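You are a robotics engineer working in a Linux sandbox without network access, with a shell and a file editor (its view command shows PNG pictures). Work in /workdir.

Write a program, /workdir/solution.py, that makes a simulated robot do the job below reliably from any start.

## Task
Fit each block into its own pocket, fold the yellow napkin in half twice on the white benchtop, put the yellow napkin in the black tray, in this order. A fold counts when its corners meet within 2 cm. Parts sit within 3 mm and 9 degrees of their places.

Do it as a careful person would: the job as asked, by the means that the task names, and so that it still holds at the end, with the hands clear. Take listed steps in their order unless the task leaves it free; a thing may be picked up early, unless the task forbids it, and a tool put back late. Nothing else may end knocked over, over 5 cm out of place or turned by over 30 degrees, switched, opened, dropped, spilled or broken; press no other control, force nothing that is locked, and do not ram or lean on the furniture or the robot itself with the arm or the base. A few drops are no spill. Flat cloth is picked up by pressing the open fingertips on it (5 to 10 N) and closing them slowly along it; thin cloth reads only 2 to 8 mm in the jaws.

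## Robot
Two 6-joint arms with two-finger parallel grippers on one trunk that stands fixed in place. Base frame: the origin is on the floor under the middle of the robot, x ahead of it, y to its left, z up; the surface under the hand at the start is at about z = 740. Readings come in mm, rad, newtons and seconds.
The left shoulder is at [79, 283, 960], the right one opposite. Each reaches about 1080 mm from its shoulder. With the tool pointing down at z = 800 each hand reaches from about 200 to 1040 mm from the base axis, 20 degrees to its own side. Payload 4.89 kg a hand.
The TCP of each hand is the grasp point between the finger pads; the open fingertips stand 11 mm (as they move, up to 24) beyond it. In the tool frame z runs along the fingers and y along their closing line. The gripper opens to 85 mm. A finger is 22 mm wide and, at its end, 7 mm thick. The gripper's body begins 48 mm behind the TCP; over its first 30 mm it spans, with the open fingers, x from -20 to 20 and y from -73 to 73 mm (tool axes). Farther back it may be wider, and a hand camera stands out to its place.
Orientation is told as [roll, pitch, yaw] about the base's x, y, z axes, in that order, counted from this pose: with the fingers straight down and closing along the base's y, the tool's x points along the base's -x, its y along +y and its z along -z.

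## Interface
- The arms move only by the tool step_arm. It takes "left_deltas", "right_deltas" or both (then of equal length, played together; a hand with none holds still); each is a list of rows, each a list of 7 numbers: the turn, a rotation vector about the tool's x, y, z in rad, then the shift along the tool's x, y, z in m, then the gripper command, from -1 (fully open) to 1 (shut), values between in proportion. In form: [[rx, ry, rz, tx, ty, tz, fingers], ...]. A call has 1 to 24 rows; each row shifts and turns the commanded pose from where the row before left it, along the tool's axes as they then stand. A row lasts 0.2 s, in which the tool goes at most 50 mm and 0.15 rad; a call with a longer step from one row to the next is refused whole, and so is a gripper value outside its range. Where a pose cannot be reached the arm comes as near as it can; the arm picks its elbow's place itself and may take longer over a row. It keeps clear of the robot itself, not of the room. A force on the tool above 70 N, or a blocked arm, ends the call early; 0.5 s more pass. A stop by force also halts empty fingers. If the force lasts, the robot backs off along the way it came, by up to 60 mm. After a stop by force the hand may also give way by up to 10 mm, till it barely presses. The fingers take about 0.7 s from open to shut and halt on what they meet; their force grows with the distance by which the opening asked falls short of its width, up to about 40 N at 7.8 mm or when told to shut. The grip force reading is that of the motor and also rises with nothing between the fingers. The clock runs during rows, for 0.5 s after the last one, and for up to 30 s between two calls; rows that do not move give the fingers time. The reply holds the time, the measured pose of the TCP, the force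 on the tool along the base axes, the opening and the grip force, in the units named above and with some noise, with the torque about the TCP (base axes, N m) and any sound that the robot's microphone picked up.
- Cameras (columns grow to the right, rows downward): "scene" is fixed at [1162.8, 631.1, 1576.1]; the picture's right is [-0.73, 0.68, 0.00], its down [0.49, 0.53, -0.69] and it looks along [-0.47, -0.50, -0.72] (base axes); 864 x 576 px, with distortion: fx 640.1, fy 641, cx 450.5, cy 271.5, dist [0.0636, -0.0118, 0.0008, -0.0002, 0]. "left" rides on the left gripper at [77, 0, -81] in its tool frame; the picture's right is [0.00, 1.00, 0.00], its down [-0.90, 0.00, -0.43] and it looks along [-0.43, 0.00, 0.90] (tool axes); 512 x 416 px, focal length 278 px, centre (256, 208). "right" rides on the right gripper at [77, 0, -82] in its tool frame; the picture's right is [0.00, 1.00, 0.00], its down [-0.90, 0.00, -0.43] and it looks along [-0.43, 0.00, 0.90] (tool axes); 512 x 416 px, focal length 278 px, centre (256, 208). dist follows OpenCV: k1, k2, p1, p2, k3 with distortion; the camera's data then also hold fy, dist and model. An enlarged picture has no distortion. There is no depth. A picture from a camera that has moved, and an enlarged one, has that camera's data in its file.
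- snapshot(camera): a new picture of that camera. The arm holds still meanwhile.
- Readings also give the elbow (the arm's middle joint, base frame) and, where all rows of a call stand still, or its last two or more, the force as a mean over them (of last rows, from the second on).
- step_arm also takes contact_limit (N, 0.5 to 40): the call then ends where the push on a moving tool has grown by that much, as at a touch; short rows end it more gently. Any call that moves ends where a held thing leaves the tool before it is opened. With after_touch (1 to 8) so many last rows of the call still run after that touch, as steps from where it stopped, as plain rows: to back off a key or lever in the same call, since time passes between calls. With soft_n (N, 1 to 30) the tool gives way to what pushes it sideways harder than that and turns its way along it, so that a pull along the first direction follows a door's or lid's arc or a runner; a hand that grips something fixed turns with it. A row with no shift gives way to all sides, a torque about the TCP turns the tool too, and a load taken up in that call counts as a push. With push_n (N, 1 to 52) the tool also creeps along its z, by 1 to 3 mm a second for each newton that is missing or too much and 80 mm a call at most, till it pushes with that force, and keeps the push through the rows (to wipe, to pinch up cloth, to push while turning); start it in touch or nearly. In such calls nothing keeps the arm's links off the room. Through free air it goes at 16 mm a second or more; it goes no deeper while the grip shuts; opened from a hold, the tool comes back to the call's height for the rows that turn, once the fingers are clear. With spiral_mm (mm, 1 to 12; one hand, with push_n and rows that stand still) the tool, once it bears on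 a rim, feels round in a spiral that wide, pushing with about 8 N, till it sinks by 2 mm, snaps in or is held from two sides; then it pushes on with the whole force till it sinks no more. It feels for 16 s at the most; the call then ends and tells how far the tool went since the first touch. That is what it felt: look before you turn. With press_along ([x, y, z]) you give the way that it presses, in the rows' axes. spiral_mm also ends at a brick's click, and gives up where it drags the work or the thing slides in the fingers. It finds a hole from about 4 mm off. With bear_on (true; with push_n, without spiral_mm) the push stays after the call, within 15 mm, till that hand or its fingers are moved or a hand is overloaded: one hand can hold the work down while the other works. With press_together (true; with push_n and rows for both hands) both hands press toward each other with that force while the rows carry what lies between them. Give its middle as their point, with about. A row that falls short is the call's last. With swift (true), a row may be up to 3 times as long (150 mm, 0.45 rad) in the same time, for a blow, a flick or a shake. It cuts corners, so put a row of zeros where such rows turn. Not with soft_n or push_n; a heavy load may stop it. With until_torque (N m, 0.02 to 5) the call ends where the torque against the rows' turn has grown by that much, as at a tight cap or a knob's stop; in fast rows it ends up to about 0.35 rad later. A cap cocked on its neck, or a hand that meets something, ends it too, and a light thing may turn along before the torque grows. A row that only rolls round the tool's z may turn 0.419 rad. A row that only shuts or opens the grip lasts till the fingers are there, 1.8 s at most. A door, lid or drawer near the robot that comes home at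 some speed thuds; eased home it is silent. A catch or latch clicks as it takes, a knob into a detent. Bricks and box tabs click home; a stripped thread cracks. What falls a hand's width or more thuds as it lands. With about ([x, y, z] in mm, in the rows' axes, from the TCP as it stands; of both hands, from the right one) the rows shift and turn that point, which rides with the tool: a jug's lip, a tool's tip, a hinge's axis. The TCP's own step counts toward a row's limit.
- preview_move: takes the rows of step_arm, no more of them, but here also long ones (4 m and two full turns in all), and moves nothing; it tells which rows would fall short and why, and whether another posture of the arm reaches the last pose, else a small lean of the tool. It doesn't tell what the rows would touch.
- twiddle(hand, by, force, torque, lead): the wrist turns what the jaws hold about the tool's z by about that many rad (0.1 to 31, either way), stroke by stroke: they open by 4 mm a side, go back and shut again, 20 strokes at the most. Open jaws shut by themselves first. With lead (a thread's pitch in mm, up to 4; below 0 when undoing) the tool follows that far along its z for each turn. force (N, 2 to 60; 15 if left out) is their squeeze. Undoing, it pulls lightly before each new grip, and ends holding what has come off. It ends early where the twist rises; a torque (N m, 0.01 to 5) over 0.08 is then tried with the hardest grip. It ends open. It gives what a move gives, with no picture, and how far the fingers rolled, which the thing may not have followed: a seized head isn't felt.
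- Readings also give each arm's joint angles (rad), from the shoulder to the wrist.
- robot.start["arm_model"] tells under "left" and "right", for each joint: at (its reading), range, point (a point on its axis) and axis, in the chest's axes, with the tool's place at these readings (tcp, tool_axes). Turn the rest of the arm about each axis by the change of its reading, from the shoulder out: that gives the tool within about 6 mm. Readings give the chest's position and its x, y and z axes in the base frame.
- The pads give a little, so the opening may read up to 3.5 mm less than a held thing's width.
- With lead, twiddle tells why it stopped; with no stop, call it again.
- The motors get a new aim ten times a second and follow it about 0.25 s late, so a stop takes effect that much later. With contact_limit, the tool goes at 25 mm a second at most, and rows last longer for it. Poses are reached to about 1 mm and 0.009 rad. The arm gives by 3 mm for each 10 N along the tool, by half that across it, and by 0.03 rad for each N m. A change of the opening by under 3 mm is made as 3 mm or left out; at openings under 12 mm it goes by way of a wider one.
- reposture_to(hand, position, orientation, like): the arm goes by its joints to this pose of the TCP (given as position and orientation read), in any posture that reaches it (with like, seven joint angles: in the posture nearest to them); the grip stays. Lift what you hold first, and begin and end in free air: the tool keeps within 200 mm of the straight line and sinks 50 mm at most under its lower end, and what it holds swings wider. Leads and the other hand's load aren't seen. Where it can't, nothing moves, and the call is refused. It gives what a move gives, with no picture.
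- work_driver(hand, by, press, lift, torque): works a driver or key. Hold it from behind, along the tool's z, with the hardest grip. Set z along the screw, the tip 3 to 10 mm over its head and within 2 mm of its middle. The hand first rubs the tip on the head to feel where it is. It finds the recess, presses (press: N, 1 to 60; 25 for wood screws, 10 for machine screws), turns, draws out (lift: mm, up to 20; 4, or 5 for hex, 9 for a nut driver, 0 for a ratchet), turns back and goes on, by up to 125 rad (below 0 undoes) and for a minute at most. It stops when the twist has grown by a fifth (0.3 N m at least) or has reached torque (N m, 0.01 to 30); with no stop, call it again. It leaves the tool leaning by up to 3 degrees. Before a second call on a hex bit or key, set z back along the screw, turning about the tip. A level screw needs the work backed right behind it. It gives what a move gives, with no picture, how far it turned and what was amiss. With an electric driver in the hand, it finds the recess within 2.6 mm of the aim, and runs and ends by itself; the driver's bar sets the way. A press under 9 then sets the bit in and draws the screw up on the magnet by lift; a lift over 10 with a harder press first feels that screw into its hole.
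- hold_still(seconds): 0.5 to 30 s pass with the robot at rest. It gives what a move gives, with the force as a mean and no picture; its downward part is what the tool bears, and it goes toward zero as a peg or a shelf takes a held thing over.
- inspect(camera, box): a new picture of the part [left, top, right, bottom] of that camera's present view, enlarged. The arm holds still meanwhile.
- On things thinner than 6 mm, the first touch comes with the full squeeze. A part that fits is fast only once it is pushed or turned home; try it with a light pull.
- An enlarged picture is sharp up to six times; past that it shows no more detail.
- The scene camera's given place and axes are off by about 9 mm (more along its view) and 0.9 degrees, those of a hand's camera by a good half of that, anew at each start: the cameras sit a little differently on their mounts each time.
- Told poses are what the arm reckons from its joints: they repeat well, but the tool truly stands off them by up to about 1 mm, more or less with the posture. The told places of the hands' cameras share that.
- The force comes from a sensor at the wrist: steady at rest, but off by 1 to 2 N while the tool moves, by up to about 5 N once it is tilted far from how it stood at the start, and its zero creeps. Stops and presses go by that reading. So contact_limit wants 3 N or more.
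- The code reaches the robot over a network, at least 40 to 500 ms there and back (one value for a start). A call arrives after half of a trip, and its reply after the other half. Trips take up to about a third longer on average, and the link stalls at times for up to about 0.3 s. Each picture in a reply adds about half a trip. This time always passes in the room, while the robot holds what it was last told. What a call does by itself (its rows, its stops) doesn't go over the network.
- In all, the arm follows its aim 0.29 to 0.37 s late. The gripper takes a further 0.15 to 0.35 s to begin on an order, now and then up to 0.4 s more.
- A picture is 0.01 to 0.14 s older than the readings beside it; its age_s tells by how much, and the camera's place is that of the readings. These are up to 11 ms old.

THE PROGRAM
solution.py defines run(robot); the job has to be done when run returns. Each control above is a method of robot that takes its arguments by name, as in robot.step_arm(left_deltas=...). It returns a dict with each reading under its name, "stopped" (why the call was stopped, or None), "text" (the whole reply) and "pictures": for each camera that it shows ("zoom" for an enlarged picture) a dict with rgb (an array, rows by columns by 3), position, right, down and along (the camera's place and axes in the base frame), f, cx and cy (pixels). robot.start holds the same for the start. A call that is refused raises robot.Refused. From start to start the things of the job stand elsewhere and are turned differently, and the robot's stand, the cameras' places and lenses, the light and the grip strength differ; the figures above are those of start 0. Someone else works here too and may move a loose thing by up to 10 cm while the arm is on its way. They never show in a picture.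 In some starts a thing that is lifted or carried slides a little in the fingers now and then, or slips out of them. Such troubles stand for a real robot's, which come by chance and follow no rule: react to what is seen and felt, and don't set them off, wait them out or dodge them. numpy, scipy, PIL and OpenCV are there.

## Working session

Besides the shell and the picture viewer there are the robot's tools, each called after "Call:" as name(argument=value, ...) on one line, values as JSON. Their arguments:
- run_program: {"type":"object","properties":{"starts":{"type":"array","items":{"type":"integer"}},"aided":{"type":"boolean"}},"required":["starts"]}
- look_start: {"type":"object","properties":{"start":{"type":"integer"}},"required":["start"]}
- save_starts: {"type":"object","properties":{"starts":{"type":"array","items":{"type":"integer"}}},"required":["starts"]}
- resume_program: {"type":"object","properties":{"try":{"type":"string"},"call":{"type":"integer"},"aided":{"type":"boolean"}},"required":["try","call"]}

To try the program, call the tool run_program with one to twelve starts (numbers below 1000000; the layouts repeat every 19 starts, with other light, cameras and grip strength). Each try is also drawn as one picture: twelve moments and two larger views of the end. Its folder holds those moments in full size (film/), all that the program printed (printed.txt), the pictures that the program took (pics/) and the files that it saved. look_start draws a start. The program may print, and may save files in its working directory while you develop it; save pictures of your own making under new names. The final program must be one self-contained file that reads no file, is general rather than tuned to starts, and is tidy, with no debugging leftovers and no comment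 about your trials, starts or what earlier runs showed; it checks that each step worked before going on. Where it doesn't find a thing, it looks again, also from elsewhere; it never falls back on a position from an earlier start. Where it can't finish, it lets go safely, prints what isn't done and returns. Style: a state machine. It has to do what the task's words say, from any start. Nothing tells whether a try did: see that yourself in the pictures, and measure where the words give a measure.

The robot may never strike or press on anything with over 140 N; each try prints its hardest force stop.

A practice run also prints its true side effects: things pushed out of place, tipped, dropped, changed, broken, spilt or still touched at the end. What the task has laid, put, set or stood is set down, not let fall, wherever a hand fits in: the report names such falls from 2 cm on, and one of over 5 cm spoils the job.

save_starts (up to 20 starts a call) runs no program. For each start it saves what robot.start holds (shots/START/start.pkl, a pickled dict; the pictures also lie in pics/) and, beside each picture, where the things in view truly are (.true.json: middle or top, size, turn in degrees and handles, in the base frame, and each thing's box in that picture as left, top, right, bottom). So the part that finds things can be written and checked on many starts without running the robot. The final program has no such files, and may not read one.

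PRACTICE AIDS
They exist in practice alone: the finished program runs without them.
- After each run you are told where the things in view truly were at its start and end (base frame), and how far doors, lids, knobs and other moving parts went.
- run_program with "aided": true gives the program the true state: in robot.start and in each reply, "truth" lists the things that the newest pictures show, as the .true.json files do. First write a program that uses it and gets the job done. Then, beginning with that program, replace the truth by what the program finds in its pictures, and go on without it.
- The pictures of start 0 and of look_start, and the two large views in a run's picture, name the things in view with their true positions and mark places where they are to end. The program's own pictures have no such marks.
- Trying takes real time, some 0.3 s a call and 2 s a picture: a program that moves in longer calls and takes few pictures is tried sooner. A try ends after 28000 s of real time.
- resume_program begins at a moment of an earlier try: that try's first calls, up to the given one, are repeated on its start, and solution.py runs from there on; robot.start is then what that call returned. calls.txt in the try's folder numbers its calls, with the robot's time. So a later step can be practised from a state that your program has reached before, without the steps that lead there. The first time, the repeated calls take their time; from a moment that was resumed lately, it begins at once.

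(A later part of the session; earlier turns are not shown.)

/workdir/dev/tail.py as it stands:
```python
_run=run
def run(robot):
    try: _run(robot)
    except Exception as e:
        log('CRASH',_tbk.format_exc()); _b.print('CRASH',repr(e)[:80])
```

```bash
cd /workdir && ls && ls src dev && wc -l src/*.py && cat mk.sh
```

```text
__pycache__
dev
mk.sh
pics
runs
shots
solution.py
src
start0
v
dev:
common.py
e1.py
e2.py
e3.py
hooks.py
lg.sh
mini.py
moves.py
n1.py
n2.py
nh.py
res.py
resume.py
sh.py
show.py
smoke.py
t1.py
t2.py
t3.py
t4.py
t5.py
t6.py
t7.py
t8.py
t9.py
tail.py
u1.py
u2.py
u3.py
u3b.py
u4.py
u5.py
u6.py
u7.py
v1.py
v2.py
v3.py
v4.py
v5.py
w1.py
w2.py
w3.py
x1.py
xh.py
y1.py
y2.py
y3.py

src:
p1_core.py
p2_parts.py
p3_sight.py
p4_grips.py
p5_napkin_sight.py
p6_survey.py
p7_blocks.py
p8_napkin.py
p9_job.py
   484 src/p1_core.py
    78 src/p2_parts.py
   350 src/p3_sight.py
   103 src/p4_grips.py
   257 src/p5_napkin_sight.py
   193 src/p6_survey.py
   178 src/p7_blocks.py
   377 src/p8_napkin.py
   197 src/p9_job.py
  2217 total
#!/bin/bash
cd /workdir; cat src/p*.py dev/hooks.py "$@" dev/tail.py > solution.py; python3 -m py_compile solution.py && python3 dev/smoke.py
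```

```bash
cd /workdir && cat src/p1_core.py
```

```text
"""Fit nine blocks into their pockets, fold the napkin twice and lay it in the tray.

Lengths are in mm, angles in rad, and places in the robot's base frame.
"""
from collections import namedtuple
from enum import Enum, auto
from itertools import product

import cv2
import numpy as np
from scipy import ndimage
from scipy.optimize import least_squares
from scipy.spatial.transform import Rotation

# ---------------------------------------------------------------- geometry

UP = np.array([0.0, 0.0, 1.0])
FINGERS_DOWN = np.diag([-1.0, 1.0, -1.0])
BENCH_Z = 740.0


class Trouble(Exception):
    """A step did not work out; the text says what was seen or felt."""


def wrap(angle):
    return (angle + np.pi) % (2 * np.pi) - np.pi


def length(v):
    return np.linalg.norm(v, axis=-1)


def unit(v):
    v = np.asarray(v, float)
    return v / np.maximum(length(v), 1e-9)[..., None]


def heading(v):
    return float(np.arctan2(v[1], v[0]))


def towards(angle):
    return np.array([np.cos(angle), np.sin(angle)])


def left_of(v):
    return np.stack([-v[..., 1], v[..., 0]], -1)


def at_height(xy, z):
    xy = np.asarray(xy, float)[..., :2]
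    return np.concatenate([xy, np.full(xy.shape[:-1] + (1,), float(z))], -1)


def turn(yaw=0.0, pitch=0.0, roll=0.0):
    cy, sy, cp, sp, cr, sr = (f(a) for a in (yaw, pitch, roll) for f in (np.cos, np.sin))
    return np.array([[cy * cp, cy * sp * sr - sy * cr, cy * sp * cr + sy * sr],
                     [sy * cp, sy * sp * sr + cy * cr, sy * sp * cr - cy * sr],
                     [-sp, cp * sr, cp * cr]])


def spin(rotvec):
    return cv2.Rodrigues(np.asarray(rotvec, float))[0]


def rotvec_of(axes):
    return Rotation.from_matrix(axes).as_rotvec()


class Frame:
    """A rigid placement: origin p and axes R (as columns)."""

    def __init__(self, p, R=None):
        self.p = np.array(p, float)
        self.R = np.eye(3) if R is None else np.array(R, float)

    def __matmul__(self, other):
        return Frame(self.p + self.R @ other.p, self.R @ other.R)

    def inverse(self):
        return Frame(-self.R.T @ self.p, self.R.T)

    def carry(self, points):
        return np.asarray(points, float) @ self.R.T + self.p

    def local(self, points):
        return (np.asarray(points, float) - self.p) @ self.R

    def shifted(self, by):
        return Frame(self.p + by, self.R)

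    def raised(self, by):
        return self.shifted(by * UP)

    def backed(self, by):
        return self.shifted(-by * self.R[:, 2])

    @property
    def yaw(self):
        return heading(self.R[:, 0])

    @property
    def lean(self):
        return float(np.arccos(np.clip(abs(self.R[2, 2]), 0, 1)))


def tool_pose(p, yaw=0.0, pitch=0.0, roll=0.0):
    return Frame(p, turn(yaw, pitch, roll) @ FINGERS_DOWN)


def tool_angles(pose):
    m = pose.R @ FINGERS_DOWN
    return np.array([np.arctan2(m[1, 0], m[0, 0]), -np.arcsin(np.clip(m[2, 0], -1, 1)),
                     np.arctan2(m[2, 1], m[2, 2])])


def outside_by(polygon, points):
    """Signed distance of points from a convex, anticlockwise polygon (a lower bound outside)."""
    normals = -left_of(unit(np.roll(polygon, -1, 0) - polygon))
    return (points @ normals.T - (polygon * normals).sum(1)).max(-1)


def hull_of(points):
    return cv2.convexHull(np.float32(points))[:, 0].astype(float)


# ---------------------------------------------------------------- cameras

class Picture:
    """An image with its camera; `fix` corrects the told camera place, in the camera's own axes."""

    def __init__(self, data, fix=None):
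        self.rgb = np.asarray(data["rgb"])
        axes = np.column_stack([data["right"], data["down"], data["along"]])
        u, _, vt = np.linalg.svd(axes)
        self.told = Frame(data["position"], u @ vt)
        self.camera = self.told if fix is None else self.told @ fix
        self.f = np.array([data["f"], data.get("fy", data["f"])], float)
        self.centre = np.array([data["cx"], data["cy"]], float) - 0.5
        self.size = np.array(self.rgb.shape[1::-1])
        if np.any(data.get("dist", 0)):
            matrix = np.array([[self.f[0], 0, self.centre[0]], [0, self.f[1], self.centre[1]], [0, 0, 1]])
            self.rgb = cv2.undistort(self.rgb, matrix, np.asarray(data["dist"], float))
        self.hand = np.zeros(self.rgb.shape[:2], bool)
        self.tool = None

    def pixels(self, points, camera=None):
        q = (camera or self.camera).local(points)
        return self.centre + self.f * q[..., :2] / np.maximum(q[..., 2:], 1.0)

    def rays(self, pixels):
        q = (np.asarray(pixels, float) - self.centre) / self.f
        return unit(at_height(q, 1.0) @ self.camera.R.T)

    def on_level(self, pixels, z):
        d = self.rays(pixels)
        return self.camera.p + d * (z - self.camera.p[2]) / np.minimum(d[..., 2:], -1e-3)

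    def scale_at(self, point):
        """Pixels to the mm at a point."""
        return self.f[0] / max(self.camera.local(point)[2], 1.0)

    def shows(self, pixels, margin=2):
        inside = ((pixels >= margin) & (pixels <= self.size - 1 - margin)).all(-1)
        ij = np.clip(np.round(pixels), 0, self.size - 1).astype(int)
        return inside & ~self.hand[ij[..., 1], ij[..., 0]]

    def outline_mask(self, points):
        mask = np.zeros(self.rgb.shape[:2], np.uint8)
        hull = hull_of(np.clip(self.pixels(points), -4000, 4000))
        cv2.fillConvexPoly(mask, np.int32(np.round(hull * 8)), 1, shift=3)
        return mask > 0


def sample(image, pixels):
    """Bilinear samples of an image at an array of (column, row) places."""
    pixels = np.float32(pixels)
    flat = pixels.reshape(-1, 2)
    grid = np.resize(flat, (len(flat) // 1000 + 1, 1000, 2))
    values = cv2.remap(image, grid, None, cv2.INTER_LINEAR, borderMode=cv2.BORDER_REPLICATE)
    return values.reshape((-1,) + image.shape[2:])[:len(flat)].reshape(pixels.shape[:-1] + image.shape[2:])


# ---------------------------------------------------------------- the robot

FULL_OPENING = 85.0
ROW_TURN = 0.14
ROW_SHIFT = 46.0
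TRAVEL_Z = BENCH_Z + 125
HAND_BALLS = np.array([(0, y, z, r) for y, z, r in ((22, 8, 16), (34, -25, 22), (36, -62, 32)) for y in (-y, y)]
                      + [(0, 0, -100, 45), (0, 0, -150, 45), (0, 0, -195, 45), (80, 0, -88, 36), (-48, 0, -110, 34)])

Posture = namedtuple("Posture", "azimuth stretch twist across wrist")


def tip_reach(opening):
    """How far the fingertips stand beyond the TCP."""
    return 24.0 - 13.0 * (opening / FULL_OPENING) ** 2


def box_corners(x, y, z):
    return np.array([(a, b, c) for a in x for b in y for c in z], float)


def hand_boxes(opening):
    """Finger pads, finger links, body and camera as (x, y, z) ranges in the tool frame."""
    tip, pad = tip_reach(opening), opening / 2
    boxes = [((-38, 38), (-45, 45), (-150, -60)), ((-20, 20), (-66, 66), (-80, -42)),
             ((55, 105), (-24, 24), (-110, -62)), ((-70, -35), (-30, 30), (-140, -80))]
    for s in (-1, 1):
        boxes.append(((-11, 11), (s * pad, s * (pad + 8)), (tip - 38, tip)))
        boxes.append(((-14, 14), (s * pad, s * (pad + 28)), (-45, tip - 36)))
    return boxes


class Arm:
    """One arm: its reach, its readings and its camera's mount."""

    def __init__(self, name, start):
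        model = start["arm_model"][name]
        points = np.array(model["point"], float)
        axes = np.array(model["axis"], float)
        tcp = np.array(model["tcp"], float)
        across = unit(axes[1])

        def in_plane(v):
            return float(length(v - (v @ across) * across))

        self.name = name
        self.side = 1 if name == "left" else -1
        self.base = np.array(start["chest position"], float) + at_height(points[0], points[1][2])
        self.upper, self.fore = in_plane(points[3] - points[1]), in_plane(points[4] - points[3])
        self.span = self.upper + self.fore
        self.offset = abs(float((tcp - points[0]) @ across))
        self.wrist = abs(float((points[6] - points[5]) @ axes[5]))
        self.hand_length = abs(float((tcp - points[5]) @ axes[6]))
        self.twist_limit = float(model["range"][6][1])
        self.read(start)
        self.order = self.opening
        self.mount = self.pose.inverse() @ Picture(start["pictures"][name]).told
        self.fix = Frame([0, 0, 0])

    def read(self, reply):
        roll, pitch, yaw = reply[self.name + "_orientation"]
        self.pose = tool_pose(reply[self.name + "_position"], yaw, pitch, roll)
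        self.opening = float(reply[self.name + "_gripper_width"])
        self.force = np.array(reply.get(self.name + "_mean force", reply[self.name + "_force"]), float)

    def posture(self, pose):
        """The arm plane's azimuth, the stretch from shoulder to wrist, the last joint's angle, the
        fingers' part across the arm plane and the place of the middle wrist joint."""
        z = pose.R[:, 2]
        w = pose.p - self.hand_length * z - self.base
        azimuth = heading(w) + self.side * np.arcsin(min(1.0, self.offset / max(np.hypot(w[0], w[1]), 1.0)))
        c, s = np.cos(azimuth), np.sin(azimuth)
        u = unit([-z[2] * c, -z[2] * s, z[0] * c + z[1] * s])
        w = w - self.wrist * u
        twist = -wrap(np.pi - np.arctan2(u @ pose.R[:, 1], u @ pose.R[:, 0]))
        return Posture(azimuth, np.hypot(w[0] * c + w[1] * s, w[2]), twist, z[1] * c - z[0] * s, self.base + w)

    def slack(self, pose):
        """How much farther the arm could stretch; below zero where the pose is out of reach."""
        posture = self.posture(pose)
        if abs(posture.twist) > self.twist_limit - 0.04 or abs(posture.across) > 0.9 or posture.stretch < 150:
            return -1000.0
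        return self.span - posture.stretch

    def bulk(self, pose):
        """Balls (x, y, z, radius) that enclose the hand, the wrist and the forearm."""
        posture = self.posture(pose)
        out = at_height(towards(posture.azimuth), 0)
        root = posture.wrist + self.side * self.offset * np.cross(UP, out)
        rise = np.arctan2((root - self.base)[2], (root - self.base) @ out)
        rise += np.arccos(np.clip((self.upper ** 2 + posture.stretch ** 2 - self.fore ** 2)
                                  / (2 * self.upper * posture.stretch), -1, 1))
        elbow = self.base + self.upper * (np.cos(rise) * out + np.sin(rise) * UP)
        joints = [pose.backed(self.hand_length).p, posture.wrist, root, elbow]
        links = np.vstack([np.linspace(a, b, n) for a, b, n in zip(joints, joints[1:], (3, 4, 9))])
        return np.vstack([np.c_[pose.carry(HAND_BALLS[:, :3]), HAND_BALLS[:, 3]], np.c_[links, np.full(16, 56)]])

    def ground_room(self, pose):
        """How far the wrist and the forearm keep above the things on the bench."""
        links = self.bulk(pose)[len(HAND_BALLS):]
        return float((links[:, 2] - links[:, 3]).min() - BENCH_Z - 50)

    def leaning_out(self, pose, pivot):
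        """The pose, leant about a point toward the shoulder as little as it takes to reach it."""
        axis = np.cross(at_height(towards(self.posture(pose).azimuth), 0), UP)
        for lean in np.arange(0, 1.3, 0.05):
            leant = Frame(pivot, spin(lean * axis)) @ pose.shifted(-pivot)
            if self.posture(leant).stretch < self.span - 15:
                break
        return leant

    def facing(self, target, distance, yaw=None):
        """A pose from which the camera has a good view of a target."""
        yaw = self.posture(tool_pose(target)).azimuth if yaw is None else yaw
        return self.leaning_out(tool_pose(target, yaw).backed(distance), np.asarray(target, float))

    def reaches(self, *poses, margin=6.0):
        return all(self.slack(pose) >= margin for pose in poses)

    def angles(self, pose):
        """Yaw, pitch and roll, with the yaw counted so that the wrist never winds past its stop."""
        posture, angles = self.posture(pose), tool_angles(pose)
        angles[0] = posture.azimuth + posture.twist + wrap(angles[0] - posture.azimuth - posture.twist)
        return angles

    def drawn_in(self, pose):
        """The pose, drawn toward the shoulder as far as it takes to reach it."""
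        inward = at_height(unit((self.base - pose.p)[:2]), 0)
        for _ in range(60):
            excess = self.posture(pose).stretch - self.span + 5
            if excess <= 0:
                break
            pose = pose.shifted(inward * max(excess, 1.0))
        return pose

    def between(self, a, b, fractions):
        first, last = self.angles(a), self.angles(b)
        return [self.drawn_in(tool_pose(a.p + (b.p - a.p) * t, *(first + (last - first) * t)))
                for t in fractions]

    def rows_needed(self, a, b, step):
        return max(length(b.p - a.p) / step, length(self.angles(b) - self.angles(a)) / ROW_TURN)

    def row(self, a, b):
        step = a.inverse() @ b
        fingers = np.clip(1 - 2 * self.order / FULL_OPENING, -1, 1)
        return [float(v) for v in (*rotvec_of(step.R), *(step.p / 1000), fingers)]

    def still(self):
        return self.row(self.pose, self.pose)

    def hand_mask(self, picture):
        """Where this hand's own fingers show in its camera's picture."""
        mask = np.zeros(picture.rgb.shape[:2], bool)
        for x, y, z in hand_boxes(self.opening)[4:]:
            grown = [(min(r) - 1.5, max(r) + 1.5) for r in (x, y, z)]
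            mask |= picture.outline_mask(picture.tool.carry(box_corners(*grown)))
        for x, y, z in [((-20, 20), (-75, 75), (-70, -36))]:
            mask |= picture.outline_mask(picture.tool.carry(box_corners(x, y, z)))
        return mask


class Rig:
    """The robot's controls, in terms of poses and pictures."""

    def __init__(self, robot):
        self.robot = robot
        self.left, self.right = self.arms = [Arm(name, robot.start) for name in ("left", "right")]
        self.lens = {name: Picture(data) for name, data in robot.start["pictures"].items()}
        self.reply = robot.start

    def other(self, arm):
        return self.right if arm is self.left else self.left

    def arm_gap(self, poses):
        """The room between the two arms, with one or both at the given poses."""
        a, b = (arm.bulk(poses.get(arm, arm.pose)) for arm in self.arms)
        return float((length(a[:, None, :3] - b[:, :3]) - a[:, None, 3] - b[:, 3]).min())

    def call(self, control, **arguments):
        try:
            reply = getattr(self.robot, control)(**arguments)
        except self.robot.Refused as refusal:
            raise Trouble(f"{control} was refused: {refusal}") from None
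        if "left_position" in reply:
            self.reply = reply
            for arm in self.arms:
                arm.read(reply)
        return reply

    def play(self, rows, **options):
        """Play rows for one or both hands; gives the reason of a stop, or None."""
        for first in range(0, len(next(iter(rows.values()))), 24):
            part = {arm.name + "_deltas": own[first:first + 24] for arm, own in rows.items()}
            reply = self.call("step_arm", **part, **options)
            if reply["stopped"]:
                return reply["stopped"]
        return None

    def plan_rows(self, paths, step):
        """Rows through each hand's way points; the hands pass their way points together."""
        here = {arm: arm.pose for arm in paths}
        rows = {arm: [] for arm in paths}
        steps = np.broadcast_to(step, len(next(iter(paths.values()))))
        for goals, step in zip(zip(*paths.values()), steps):
            legs = dict(zip(paths, goals))
            count = max(1, int(np.ceil(max(a.rows_needed(here[a], g, step) for a, g in legs.items()))))
            for _ in range(30):
                fractions = np.arange(1, count + 1) / count
                poses = {a: [here[a]] + a.between(here[a], g, fractions) for a, g in legs.items()}
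                new = {a: [a.row(p, q) for p, q in zip(own, own[1:])] for a, own in poses.items()}
                every = np.vstack(list(new.values()))
                if length(every[:, :3]).max() < 0.149 and length(every[:, 3:6]).max() < 0.0495:
                    break
                count += 1 + count // 5
            for arm in paths:
                rows[arm] += new[arm]
                here[arm] = poses[arm][-1]
        return rows

    def move(self, paths, step=ROW_SHIFT, rest=0, **options):
        """Move through way points at `step` mm a row; gives the reason of a stop, or None."""
        rows = self.plan_rows(paths, step)
        return self.play({arm: own + [arm.still()] * rest for arm, own in rows.items()}, **options)

    def go(self, paths, step=ROW_SHIFT, rest=0):
        """A move through free air that has to arrive."""
        stop = self.move(paths, step, rest)
        for arm, path in paths.items():
            miss = length(arm.pose.p - arm.drawn_in(path[-1]).p)
            if stop or miss > 20:
                raise Trouble(f"the {arm.name} hand ended {miss:.0f} mm short ({stop or 'out of reach'})")

    def crossing(self, arm, goal, height):
        """Way points that rise to a safe height, cross over and come down on the goal."""
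        return [arm.pose.raised(max(0.0, height - arm.pose.p[2])),
                goal.raised(max(0.0, height - goal.p[2])), goal]

    def park(self, arm):
        self.travel(arm, tool_pose((380, arm.side * 540, 1050)))

    def clear_way(self, paths):
        """Whether the arms keep apart along these way points."""
        here = {arm: arm.pose for arm in paths}
        for goals in zip(*paths.values()):
            legs = {arm: arm.between(here[arm], goal, (0.25, 0.5, 0.75, 1)) for arm, goal in zip(paths, goals)}
            if any(self.arm_gap(dict(zip(legs, poses))) < 5 for poses in zip(*legs.values())):
                return False
            here = dict(zip(paths, goals))
        return True

    def travel(self, arm, goal, height=TRAVEL_Z):
        """Take one hand to a pose over everything on the bench; the other one makes way if it has to."""
        path = self.crossing(arm, goal, height)
        if not self.clear_way({arm: path}):
            other = self.other(arm)
            aside = other.pose.shifted((0, other.side * 150, 0))
            self.go({other: self.crossing(other, aside, height)[:2] + [tool_pose((380, other.side * 540, 1050))]})
        self.go({arm: path}, rest=1)

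    def travel_both(self, goals, height=TRAVEL_Z):
        paths = {arm: self.crossing(arm, goal, height) for arm, goal in goals.items()}
        if not self.clear_way(paths):
            paths = {arm: self.crossing(arm, goal.shifted((0, arm.side * 120, 0)), height)[:2] + paths[arm][1:]
                     for arm, goal in goals.items()}
        self.go(paths)

    def set_fingers(self, openings, rest=1):
        for arm, opening in openings.items():
            arm.order = opening
        self.play({arm: [arm.still()] * (1 + rest) for arm in openings})

    def view(self, arm, points=None):
        """A picture from a hand's camera, enlarged on some points if they are given."""
        if points is None:
            data = self.call("snapshot", camera=arm.name)["pictures"][arm.name]
        else:
            box = self.box_round(self.lens[arm.name], arm.pose @ arm.mount @ arm.fix, points)
            data = self.call("inspect", camera=arm.name, box=box)["pictures"]["zoom"]
        picture = Picture(data, arm.fix)
        picture.tool = picture.told @ arm.mount.inverse()
        picture.hand = arm.hand_mask(picture)
        return picture

    def overview(self, points=None):
        """A picture from the fixed camera, enlarged on some points if they are given."""
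        if points is None:
            return Picture(self.call("snapshot", camera="scene")["pictures"]["scene"])
        box = self.box_round(self.lens["scene"], self.lens["scene"].camera, points)
        return Picture(self.call("inspect", camera="scene", box=box)["pictures"]["zoom"])

    @staticmethod
    def box_round(lens, camera, points):
        pixels = np.clip(lens.pixels(points, camera), 0, lens.size)
        low, high = pixels.min(0), pixels.max(0)
        half = lens.size * np.clip(((high - low) / lens.size).max(), 1 / 6, 1) / 2
        middle = np.clip((low + high) / 2, half, lens.size - half)
        return [int(round(v)) for v in (*(middle - half), *(middle + half))]
```

```bash
cd /workdir && cat src/p8_napkin.py
```

```text
# ---------------------------------------------------------------- handling the napkin

SPREAD_OPENING = 38.0
FOLD_OPENING = 50.0
PINCH_INSET = 18.0
HEM_INSET = 30.0
PINCH_FORCE = 7.0
FINGER_HALF = 11.0
LEDGE = 10.0
FRONT_MARGIN = 22.0
ACROSS = -np.pi / 2
AWAY, TOWARD = 1, -1
ANY_LEAN = (0.0, 0.2, -0.2, 0.38, -0.38, 0.52, -0.55)

Spot = namedtuple("Spot", "index place cornered worth")
Hold = namedtuple("Hold", "yaw pitch")
Station = namedtuple("Station", "middle line span height tilt", defaults=(0.0,))
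Grasp = namedtuple("Grasp", "cost places line holds opening")


def tips_at(place, height, yaw, pitch, opening=0.0):
    """The pose with the fingertips' lower edge at a height over a place on the bench."""
    tip = at_height(place, BENCH_Z + height + FINGER_HALF * abs(np.sin(pitch)))
    return tool_pose(tip, yaw, pitch).backed(tip_reach(opening))


def tip_of(arm):
    return arm.pose.backed(-tip_reach(arm.opening)).p


def straight_down(pose):
    return [float(v) for v in -pose.R[2]]


def pinch_spots(cloth, front):
    """Places just inside the outline that are worth a pinch: the ends of hems and other points that stick out."""
    outline, count = cloth.outline, len(cloth.outline)
    inner = cloth.plan.places[cloth.depth >= PINCH_INSET]
    marks = [(int(length(outline - hem.points[end]).argmin()), cornered, 1.0)
             for hem in cloth.hems for end, cornered in zip((0, -1), hem.cornered)]
    bend = cloth.bends(10)
    peaks = np.flatnonzero((bend > 0.55) & (bend == ndimage.maximum_filter1d(bend, 15, mode="wrap")))
    marks += [(int(k), False, 0.5) for k in peaks]
    marks += [(k, False, -0.5) for k in range(0, count, 6)]
    spots = []
    for index, cornered, worth in sorted(marks, key=lambda mark: (-mark[1], -mark[2])):
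        if all(min((index - s.index) % count, (s.index - index) % count) > 8 for s in spots):
            spots.append(Spot(index, inner[length(inner - outline[index]).argmin()], cornered, worth))
    return [spot for spot in spots if spot.place[0] > front + 16]


def spreading_pairs(cloth, front, random, doubt):
    """Pairs of places to take the napkin by, with their merits: best are those far apart along one hem.
    The cloth lies to the left of the line from the first place to the second."""
    count = len(cloth.outline)
    on_hem = np.zeros(count, bool)
    for hem in cloth.hems:
        on_hem[length(cloth.outline[:, None] - hem.points).argmin(0)] = True
    spots, pairs = pinch_spots(cloth, front), []
    luck = {spot.index: doubt * random.standard_normal() for spot in spots}
    for a in spots:
        for b in spots:
            arc = np.arange(a.index, a.index + (b.index - a.index) % count) % count
            chord = length(cloth.outline[a.index] - cloth.outline[b.index])
            if length(a.place - b.place) > 95 and len(arc) * OUTLINE_STEP < 1.35 * NAPKIN_SIDE:
                straight = chord / (len(arc) * OUTLINE_STEP)
                merit = min(chord, NAPKIN_SIDE) * (0.3 + 0.7 * on_hem[arc].mean()) * straight ** 1.5
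                merit += 25 * (a.worth + b.worth) + 35 * (a.cornered + b.cornered) - 3 * max(0, chord - NAPKIN_SIDE - 5)
                deeper = (HEM_INSET - PINCH_INSET) * left_of(unit(b.place - a.place))
                places = [s.place + deeper * (cloth.plan.read(cloth.depth, s.place + deeper) > 13) for s in (a, b)]
                pairs.append((merit + luck[a.index] + luck[b.index], *places))
    return pairs


class NapkinHands:
    """The hands at work on the napkin. A station tells where they are: the middle between their
    fingertips, the heading of the line from the left one to the right one, their distance and height,
    and their tilt about that line."""

    def __init__(self, rig, scene):
        self.rig, self.scene = rig, scene
        self.holds = {}

    # Planning

    def lane(self):
        """The middle of the clearest square of bench at its front edge, and the room round a napkin there."""
        x = self.scene.front + FRONT_MARGIN + NAPKIN_SIDE / 2
        places = np.array([(x, y) for y in np.arange(-300, 120, 2.0)])
        room = (np.abs(places[:, None] - self.scene.obstacles()[:, :2]) - NAPKIN_SIDE / 2).max(2).min(1)
        best = (np.minimum(room, 30) - 0.04 * np.abs(places[:, 1])).argmax()
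        return places[best], room[best]

    def poses(self, station, holds=None, leaning=True):
        poses = {}
        along = towards(station.line)
        for arm, hold in (holds or self.holds).items():
            place = station.middle - arm.side * along * station.span / 2
            pose = tips_at(place, station.height, station.line + hold.yaw, hold.pitch)
            tip = pose.backed(-tip_reach(0)).p
            pose = Frame(tip, spin(station.tilt * at_height(along, 0))) @ pose.shifted(-tip)
            poses[arm] = arm.leaning_out(pose, tip) if leaning else pose
        return poses

    def hold_options(self, arm, place, line, stations, opening, swings, leans):
        """The holds that a hand can take at a place and keep through some stations, with their costs and
        poses. A swing turns the closing line from square to the hands' line; a lean tips the hand outward."""
        obstacles = self.scene.obstacles()
        options = []
        for swing, flip, lean in product(swings, (0, 1), leans):
            hold = Hold(((arm is self.rig.right) + flip) * np.pi + swing, lean if flip else -lean)
            pose = tips_at(place, 0, line + hold.yaw, hold.pitch, opening)
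            if not arm.reaches(pose, pose.raised(70)) or hand_room(pose.raised(5), opening, obstacles, True) < 4:
                continue
            later = [self.poses(station, {arm: hold})[arm] for station in stations]
            wound = [arm.angles(p)[0] - arm.angles(pose)[0] - wrap(s.line - line) for p, s in zip(later, stations)]
            if arm.reaches(*later) and np.abs(wound).max() < 1.5 and hand_room(later[-1].raised(5), 25, obstacles) > 2:
                strain = length(rotvec_of(later[-1].R.T @ self.poses(stations[-1], {arm: hold}, False)[arm].R))
                cost = abs(lean - leans[0]) + 0.6 * abs(swing) + 0.1 * flip + 3 * strain
                options.append((cost, hold, [pose] + later))
        return options

    def plan_grasp(self, places, stations, opening, swings, leans):
        """The easiest way for the two hands to pinch two places and go through some stations, or None."""
        left, right = self.rig.arms
        line = heading(places[right] - places[left])
        if abs(wrap(line - ACROSS)) > 2.1:
            return None
        options = [self.hold_options(arm, places[arm], line, stations, opening, swings, leans) for arm in (left, right)]
        pairs = sorted(((a[0] + b[0] + 0.2 * (a[1].pitch != b[1].pitch), a, b) for a, b in product(*options)),
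                       key=lambda pair: pair[0])
        for cost, a, b in pairs[:400]:
            if all(self.rig.arm_gap({left: p, right: q}) > 12 for p, q in zip(a[2], b[2])):
                return Grasp(cost, places, line, {left: a[1], right: b[1]}, opening)
        return None

    def trail(self, end, drop, way):
        """Stations that lay hanging cloth down behind the hands. Going away from the robot they draw it
        up over the bench's front edge, so that its lower hem cannot tuck under."""
        front, x = self.scene.front, end.middle[0]
        if way == AWAY:
            path = [(front - 45, drop + 45, 0), (front - 45, drop - 45, 0),
                    (front + 0.2 * drop, 0.85 * (drop - 45), 0.3), (front + 0.6 * drop, 0.4 * drop, 0.7)]
        else:
            path = [(x + drop + 105, drop + 45, 0), (x + drop + 105, drop + 10, 0), (x + drop, drop - 50, 0)]
        path += [(x - way * 45, 40, 1), (x - way * 12, end.height + 10, 1), (x, end.height, 1)]
        return [end._replace(middle=np.array([x, end.middle[1]]), height=height, tilt=end.tilt * share) for x, height, share in path]

    # Taking hold and letting go

    def together(self):
        """The holding hands, in groups that can press in one call."""
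        return [[arm for arm, hold in self.holds.items() if hold.pitch == pitch]
                for pitch in {hold.pitch for hold in self.holds.values()}]

    def touch_down(self, poses):
        """Lower the fingertips on to the cloth."""
        for _ in range(3):
            touched = self.rig.move({arm: [pose.raised(-8)] for arm, pose in poses.items()}, step=5, contact_limit=4)
            height = max(arm.pose.p[2] - pose.p[2] for arm, pose in poses.items())
            if height < 12 or max(arm.force[2] for arm in poses) > 3:
                break
        if not touched or height > 18:
            raise Trouble(f"the fingertips came to rest {height:.0f} mm over the bench")

    def pinch(self, grasp):
        """Press the open fingertips on the cloth and close them slowly along it."""
        rig = self.rig
        poses = {arm: tips_at(grasp.places[arm], 0, grasp.line + hold.yaw, hold.pitch, grasp.opening)
                 for arm, hold in grasp.holds.items()}
        for arm in poses:
            arm.order = grasp.opening
        if len(poses) == 2:
            rig.travel_both({arm: pose.raised(70) for arm, pose in poses.items()})
        else:
            rig.travel(*next((arm, pose.raised(70)) for arm, pose in poses.items()))
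        rig.go({arm: [pose.raised(35)] for arm, pose in poses.items()}, step=20)
        self.holds = dict(grasp.holds)
        for arms in self.together():
            self.touch_down({arm: poses[arm] for arm in arms})
            rows = {arm: [] for arm in arms}
            for order, arm in product((grasp.opening, *np.arange(grasp.opening, 12.4, -6.25), 0), arms):
                arm.order = order
                rows[arm].append(arm.still())
            rig.play(rows, push_n=PINCH_FORCE, press_along=straight_down(poses[arms[0]]))
        self.check_held()

    def check_held(self, least=0.2):
        for arm in self.holds:
            if not least < arm.opening < 14:
                raise Trouble(f"the {arm.name} jaws read {arm.opening:.1f} mm, which is not a good pinch of cloth")

    def iron(self, widest, outward=(0, 0)):
        """Set the pinch down and open the fingers while they press, which draws its ridge flat. With a
        direction, the finger on that side does all the moving."""
        rig = self.rig
        for arms in self.together():
            rig.move({arm: [arm.pose.raised(BENCH_Z - 8 - tip_of(arm)[2])] for arm in arms}, step=5, contact_limit=3)
            rows = {arm: [] for arm in arms}
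            orders = (3, *np.arange(13, widest + 7, 6.25))
            for (before, after), arm in product(zip(orders, orders[1:]), arms):
                line = at_height(unit(arm.pose.R[:2, 1]), 0)
                shift = line * np.sign(line[:2] @ outward) * (after - before) / 2 + UP * (tip_reach(after) - tip_reach(before))
                arm.order = after
                rows[arm] += [arm.row(arm.pose, arm.pose.shifted(shift)), arm.still()]
            rig.play(rows, push_n=5, press_along=straight_down(arms[0].pose))
        self.withdraw(at_height(outward, 0) * 0 + 15 * UP)

    def slip_off(self, outward):
        """Open the fingers a little and draw them off the fold."""
        self.rig.set_fingers({arm: 22 for arm in self.holds})
        self.withdraw(25 * at_height(outward, 0) + 6 * UP)

    def withdraw(self, shift):
        paths = {arm: [arm.pose.shifted(shift), arm.pose.shifted(shift).raised(100)] for arm in self.holds}
        self.holds = {}
        if self.rig.move(paths, step=(10, 35)):
            self.rig.go(paths, step=(10, 35))

    # Carrying

    def station(self):
        a, b = (tip_of(arm) for arm in self.rig.arms)
        return Station((a + b)[:2] / 2, heading(b - a), float(length((b - a)[:2])), (a[2] + b[2]) / 2 - BENCH_Z)

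    def paths(self, stations):
        poses = [self.poses(station) for station in stations]
        return {arm: [pose[arm] for pose in poses] for arm in self.holds}

    def carry(self, stations, step=20):
        self.rig.go(self.paths(stations), step)
        self.check_held()

    def hang(self, here, start):
        """Lift the cloth straight up, and take it to the station from which it is laid down."""
        height, turning = min(start.height, 215), wrap(start.line - here.line)
        self.carry([here._replace(height=20), here._replace(height=height)], step=(10, 20))
        self.carry([Station(here.middle + (start.middle - here.middle) * t, here.line + turning * t, here.span,
                            height + (start.height - height) * min(1, 2 * t)) for t in (0.25, 0.5, 0.75, 1)], step=25)

    def draw_taut(self, station):
        """Move the hands apart till the cloth between them pulls; gives their distance."""
        def pull():
            return (self.rig.left.force - self.rig.right.force)[:2] @ towards(station.line) / 2

        slack = pull()
        for _ in range(3):
            stopped = self.rig.move(self.paths([station._replace(span=NAPKIN_SIDE + 10)]), 5, contact_limit=3.5)
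            self.check_held()
            if not stopped or pull() - slack > 1.0:
                break
        return self.station().span

    # The steps

    def spread(self, pairs):
        """Take the napkin by two places, draw it taut between them, and trail it on to the bench. It
        trails on the side on which it lay, so that the pinched hem is not curled over."""
        left, right = self.rig.arms
        lane, _ = self.lane()
        widest, drop = NAPKIN_SIDE - 2 * PINCH_INSET, NAPKIN_SIDE - HEM_INSET
        choices = [(merit + 25, AWAY, {left: b, right: a}) for merit, a, b in pairs]
        choices += [(merit, TOWARD, {left: a, right: b}) for merit, a, b in pairs]
        for _, way, places in sorted(choices, key=lambda choice: -choice[0])[:120]:
            end = Station(lane + (way * (NAPKIN_SIDE / 2 - HEM_INSET - 17), 0), ACROSS, widest, 8)
            start = self.trail(end, drop, way)[0]
            narrow = max(length(places[left] - places[right]), 170)
            grasp = self.plan_grasp(places, [start._replace(span=narrow), end._replace(span=narrow), end],
                                    SPREAD_OPENING, (0, 0.4, -0.4, 0.8, -0.8), ANY_LEAN)
            if grasp:
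                break
        else:
            raise Trouble("no two places of the napkin can be pinched")
        self.pinch(grasp)
        here = self.station()
        self.hang(here._replace(span=here.span - 10), start)
        span = min(self.draw_taut(start) - 8, widest + 4)
        self.carry(self.trail(end._replace(span=span), np.hypot(drop, 0.5 * max(0, widest - span)), way))
        self.iron(SPREAD_OPENING, (way, 0))

    def plan_fold(self, first, second, leans):
        """A grasp at the two ends of a fold, for the left and the right hand, or None."""
        stations = self.fold_stations(length(first - second))
        return self.plan_grasp(dict(zip(self.rig.arms, (first, second))), [stations[0], stations[-1]], FOLD_OPENING, (0,), leans)

    def fold_stations(self, span):
        drop = (NAPKIN_SIDE - FOLD_OPENING) / 2 + 5
        end = Station(np.array([self.scene.front + FRONT_MARGIN + 12 + drop, self.lane()[0][1]]), ACROSS, span, 12, -0.45)
        return self.trail(end, drop, AWAY)

    def fold(self, grasp):
        """Lift the napkin by the line of the fold so that its halves hang together, and trail it down."""
        self.pinch(grasp)
        self.check_held(least=1.2)
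        here = self.station()
        stations = self.fold_stations(here.span)
        self.hang(here, stations[0])
        self.carry(stations, step=15)
        self.slip_off((AWAY, 0))

    def gather(self, arm, hold, edge, inward, thickness):
        """Take all layers at a folded edge: one finger holds them down, and the other one pushes the edge up to it."""
        deep, rig = 42.0, self.rig
        inner = at_height(edge + deep * inward, BENCH_Z + thickness)
        axis = np.cross(at_height(inward, 0), UP)

        def pose_at(opening):
            pose = tips_at(inner[:2] - inward * opening / 2, thickness, heading(left_of(inward)) + hold.yaw, hold.pitch, deep + 6)
            return Frame(inner, spin(np.arctan(thickness / (max(opening, 13) + 7)) * axis)) @ pose.shifted(-inner)

        orders = (*np.linspace(deep + 6, 13, 7), 0)
        arm.order, first = orders[0], pose_at(orders[0])
        rig.travel(arm, first.raised(35))
        self.holds = {arm: hold}
        self.touch_down({arm: first})
        rows = [arm.still()]
        for before, arm.order in zip(orders, orders[1:]):
            rows += [arm.row(pose_at(before), pose_at(max(arm.order, 8))), arm.still()]
        rig.play({arm: rows}, push_n=8, press_along=straight_down(first))
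        self.check_held(least=2.5)

    def stow(self, corner, inward):
        """Take the folded napkin by the corner at which all its layers join, and trail it over a corner of the tray into it."""
        tray, arm = self.scene.tray, self.rig.right
        half, line = NAPKIN_SIDE / 2 / np.sqrt(2), heading(left_of(inward))
        drop, place = 2 * half - 42, corner + 20 * inward
        plans = []
        for way in unit(tray.carry(at_height(TRAY_OUTLINE, 0))[:, :2] - tray.p[:2]):
            rim, last = -np.sqrt(2) * TRAY_HALF, half - 38
            path = [(rim - 30, drop + 50, 0), (rim - 30, drop + 6, 0), (rim + 0.35 * drop, 0.85 * drop, 0.3),
                    (rim + 0.75 * drop, 0.5 * drop, 0.7), (last - 30, 50, 1), (last, TRAY_FLOOR + 14, 1)]
            stations = [Station(tray.p[:2] + way * run, heading(way) + ACROSS, 0, height, -0.3 * share) for run, height, share in path]
            plans += [(cost + 0.2 * abs(wrap(stations[0].line - line)), hold, way, stations)
                      for cost, hold, _ in self.hold_options(arm, place, line, [stations[0], stations[-1]], FOLD_OPENING, (0,), (0,))]
        if not plans:
            raise Trouble("the folded napkin cannot be taken to the tray from where it lies")
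        _, hold, way, stations = min(plans, key=lambda plan: plan[0])
        self.gather(arm, hold, corner, inward, 4.5)
        self.hang(Station(tip_of(arm)[:2], line, 0, 0), stations[0])
        self.carry(stations, step=15)
        self.rig.set_fingers({arm: 26})
        self.withdraw(8 * at_height(way, 0) + 25 * UP)

    def shift_tray(self, by):
        """Draw the tray sideways with the shut fingers against the inside of its wall."""
        rig, arm, tray = self.rig, self.rig.right, self.scene.tray
        side = np.sign(by)
        start = tips_at(tray.p[:2] + (0, side * (TRAY_HALF - 32)), TRAY_FLOOR + 8, 0, 0)
        arm.order = 0
        rig.travel(arm, start.raised(45))
        if rig.move({arm: [start]}, step=5, contact_limit=5):
            rig.go({arm: [arm.pose.raised(60)]})
            raise Trouble("the fingers met something over the tray")
        end = start.shifted((0, by + side * 19, 0))
        rig.go({arm: [end, end.shifted((0, -side * 10, 0)), end.shifted((0, -side * 10, 110))]}, step=(5, 10, 35))
        self.scene.tray = tray.shifted((0, by, 0))

    def lay_from_one_hand(self, arm):
        """Let the napkin hang from one hand, and trail it on to the bench."""
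        rig, other = self.rig, self.rig.other(arm)
        rig.set_fingers({other: SPREAD_OPENING})
        rig.go({other: [other.pose.raised(40).shifted((0, other.side * 80, 0))]})
        rig.park(other)
        self.holds = {arm: Hold(tool_angles(arm.pose)[0] - ACROSS, self.holds[arm].pitch)}
        end = Station(self.lane()[0] - (NAPKIN_SIDE / 2 - HEM_INSET, 0), ACROSS, 0, 10)
        stations = self.trail(end, NAPKIN_SIDE + 20, TOWARD)
        tip = tip_of(arm)
        self.carry([end._replace(middle=tip[:2], height=max(250, tip[2] - BENCH_Z))] + stations, step=25)
        self.iron(SPREAD_OPENING)

    def put_down(self):
        """Set down whatever cloth the hands still hold, and lift them."""
        holding = [arm for arm in self.holds if 0.2 < arm.opening < 14]
        if holding and tip_of(holding[0])[2] > BENCH_Z + 60:
            self.lay_from_one_hand(holding[0])
        elif self.holds:
            self.iron(FOLD_OPENING)
```

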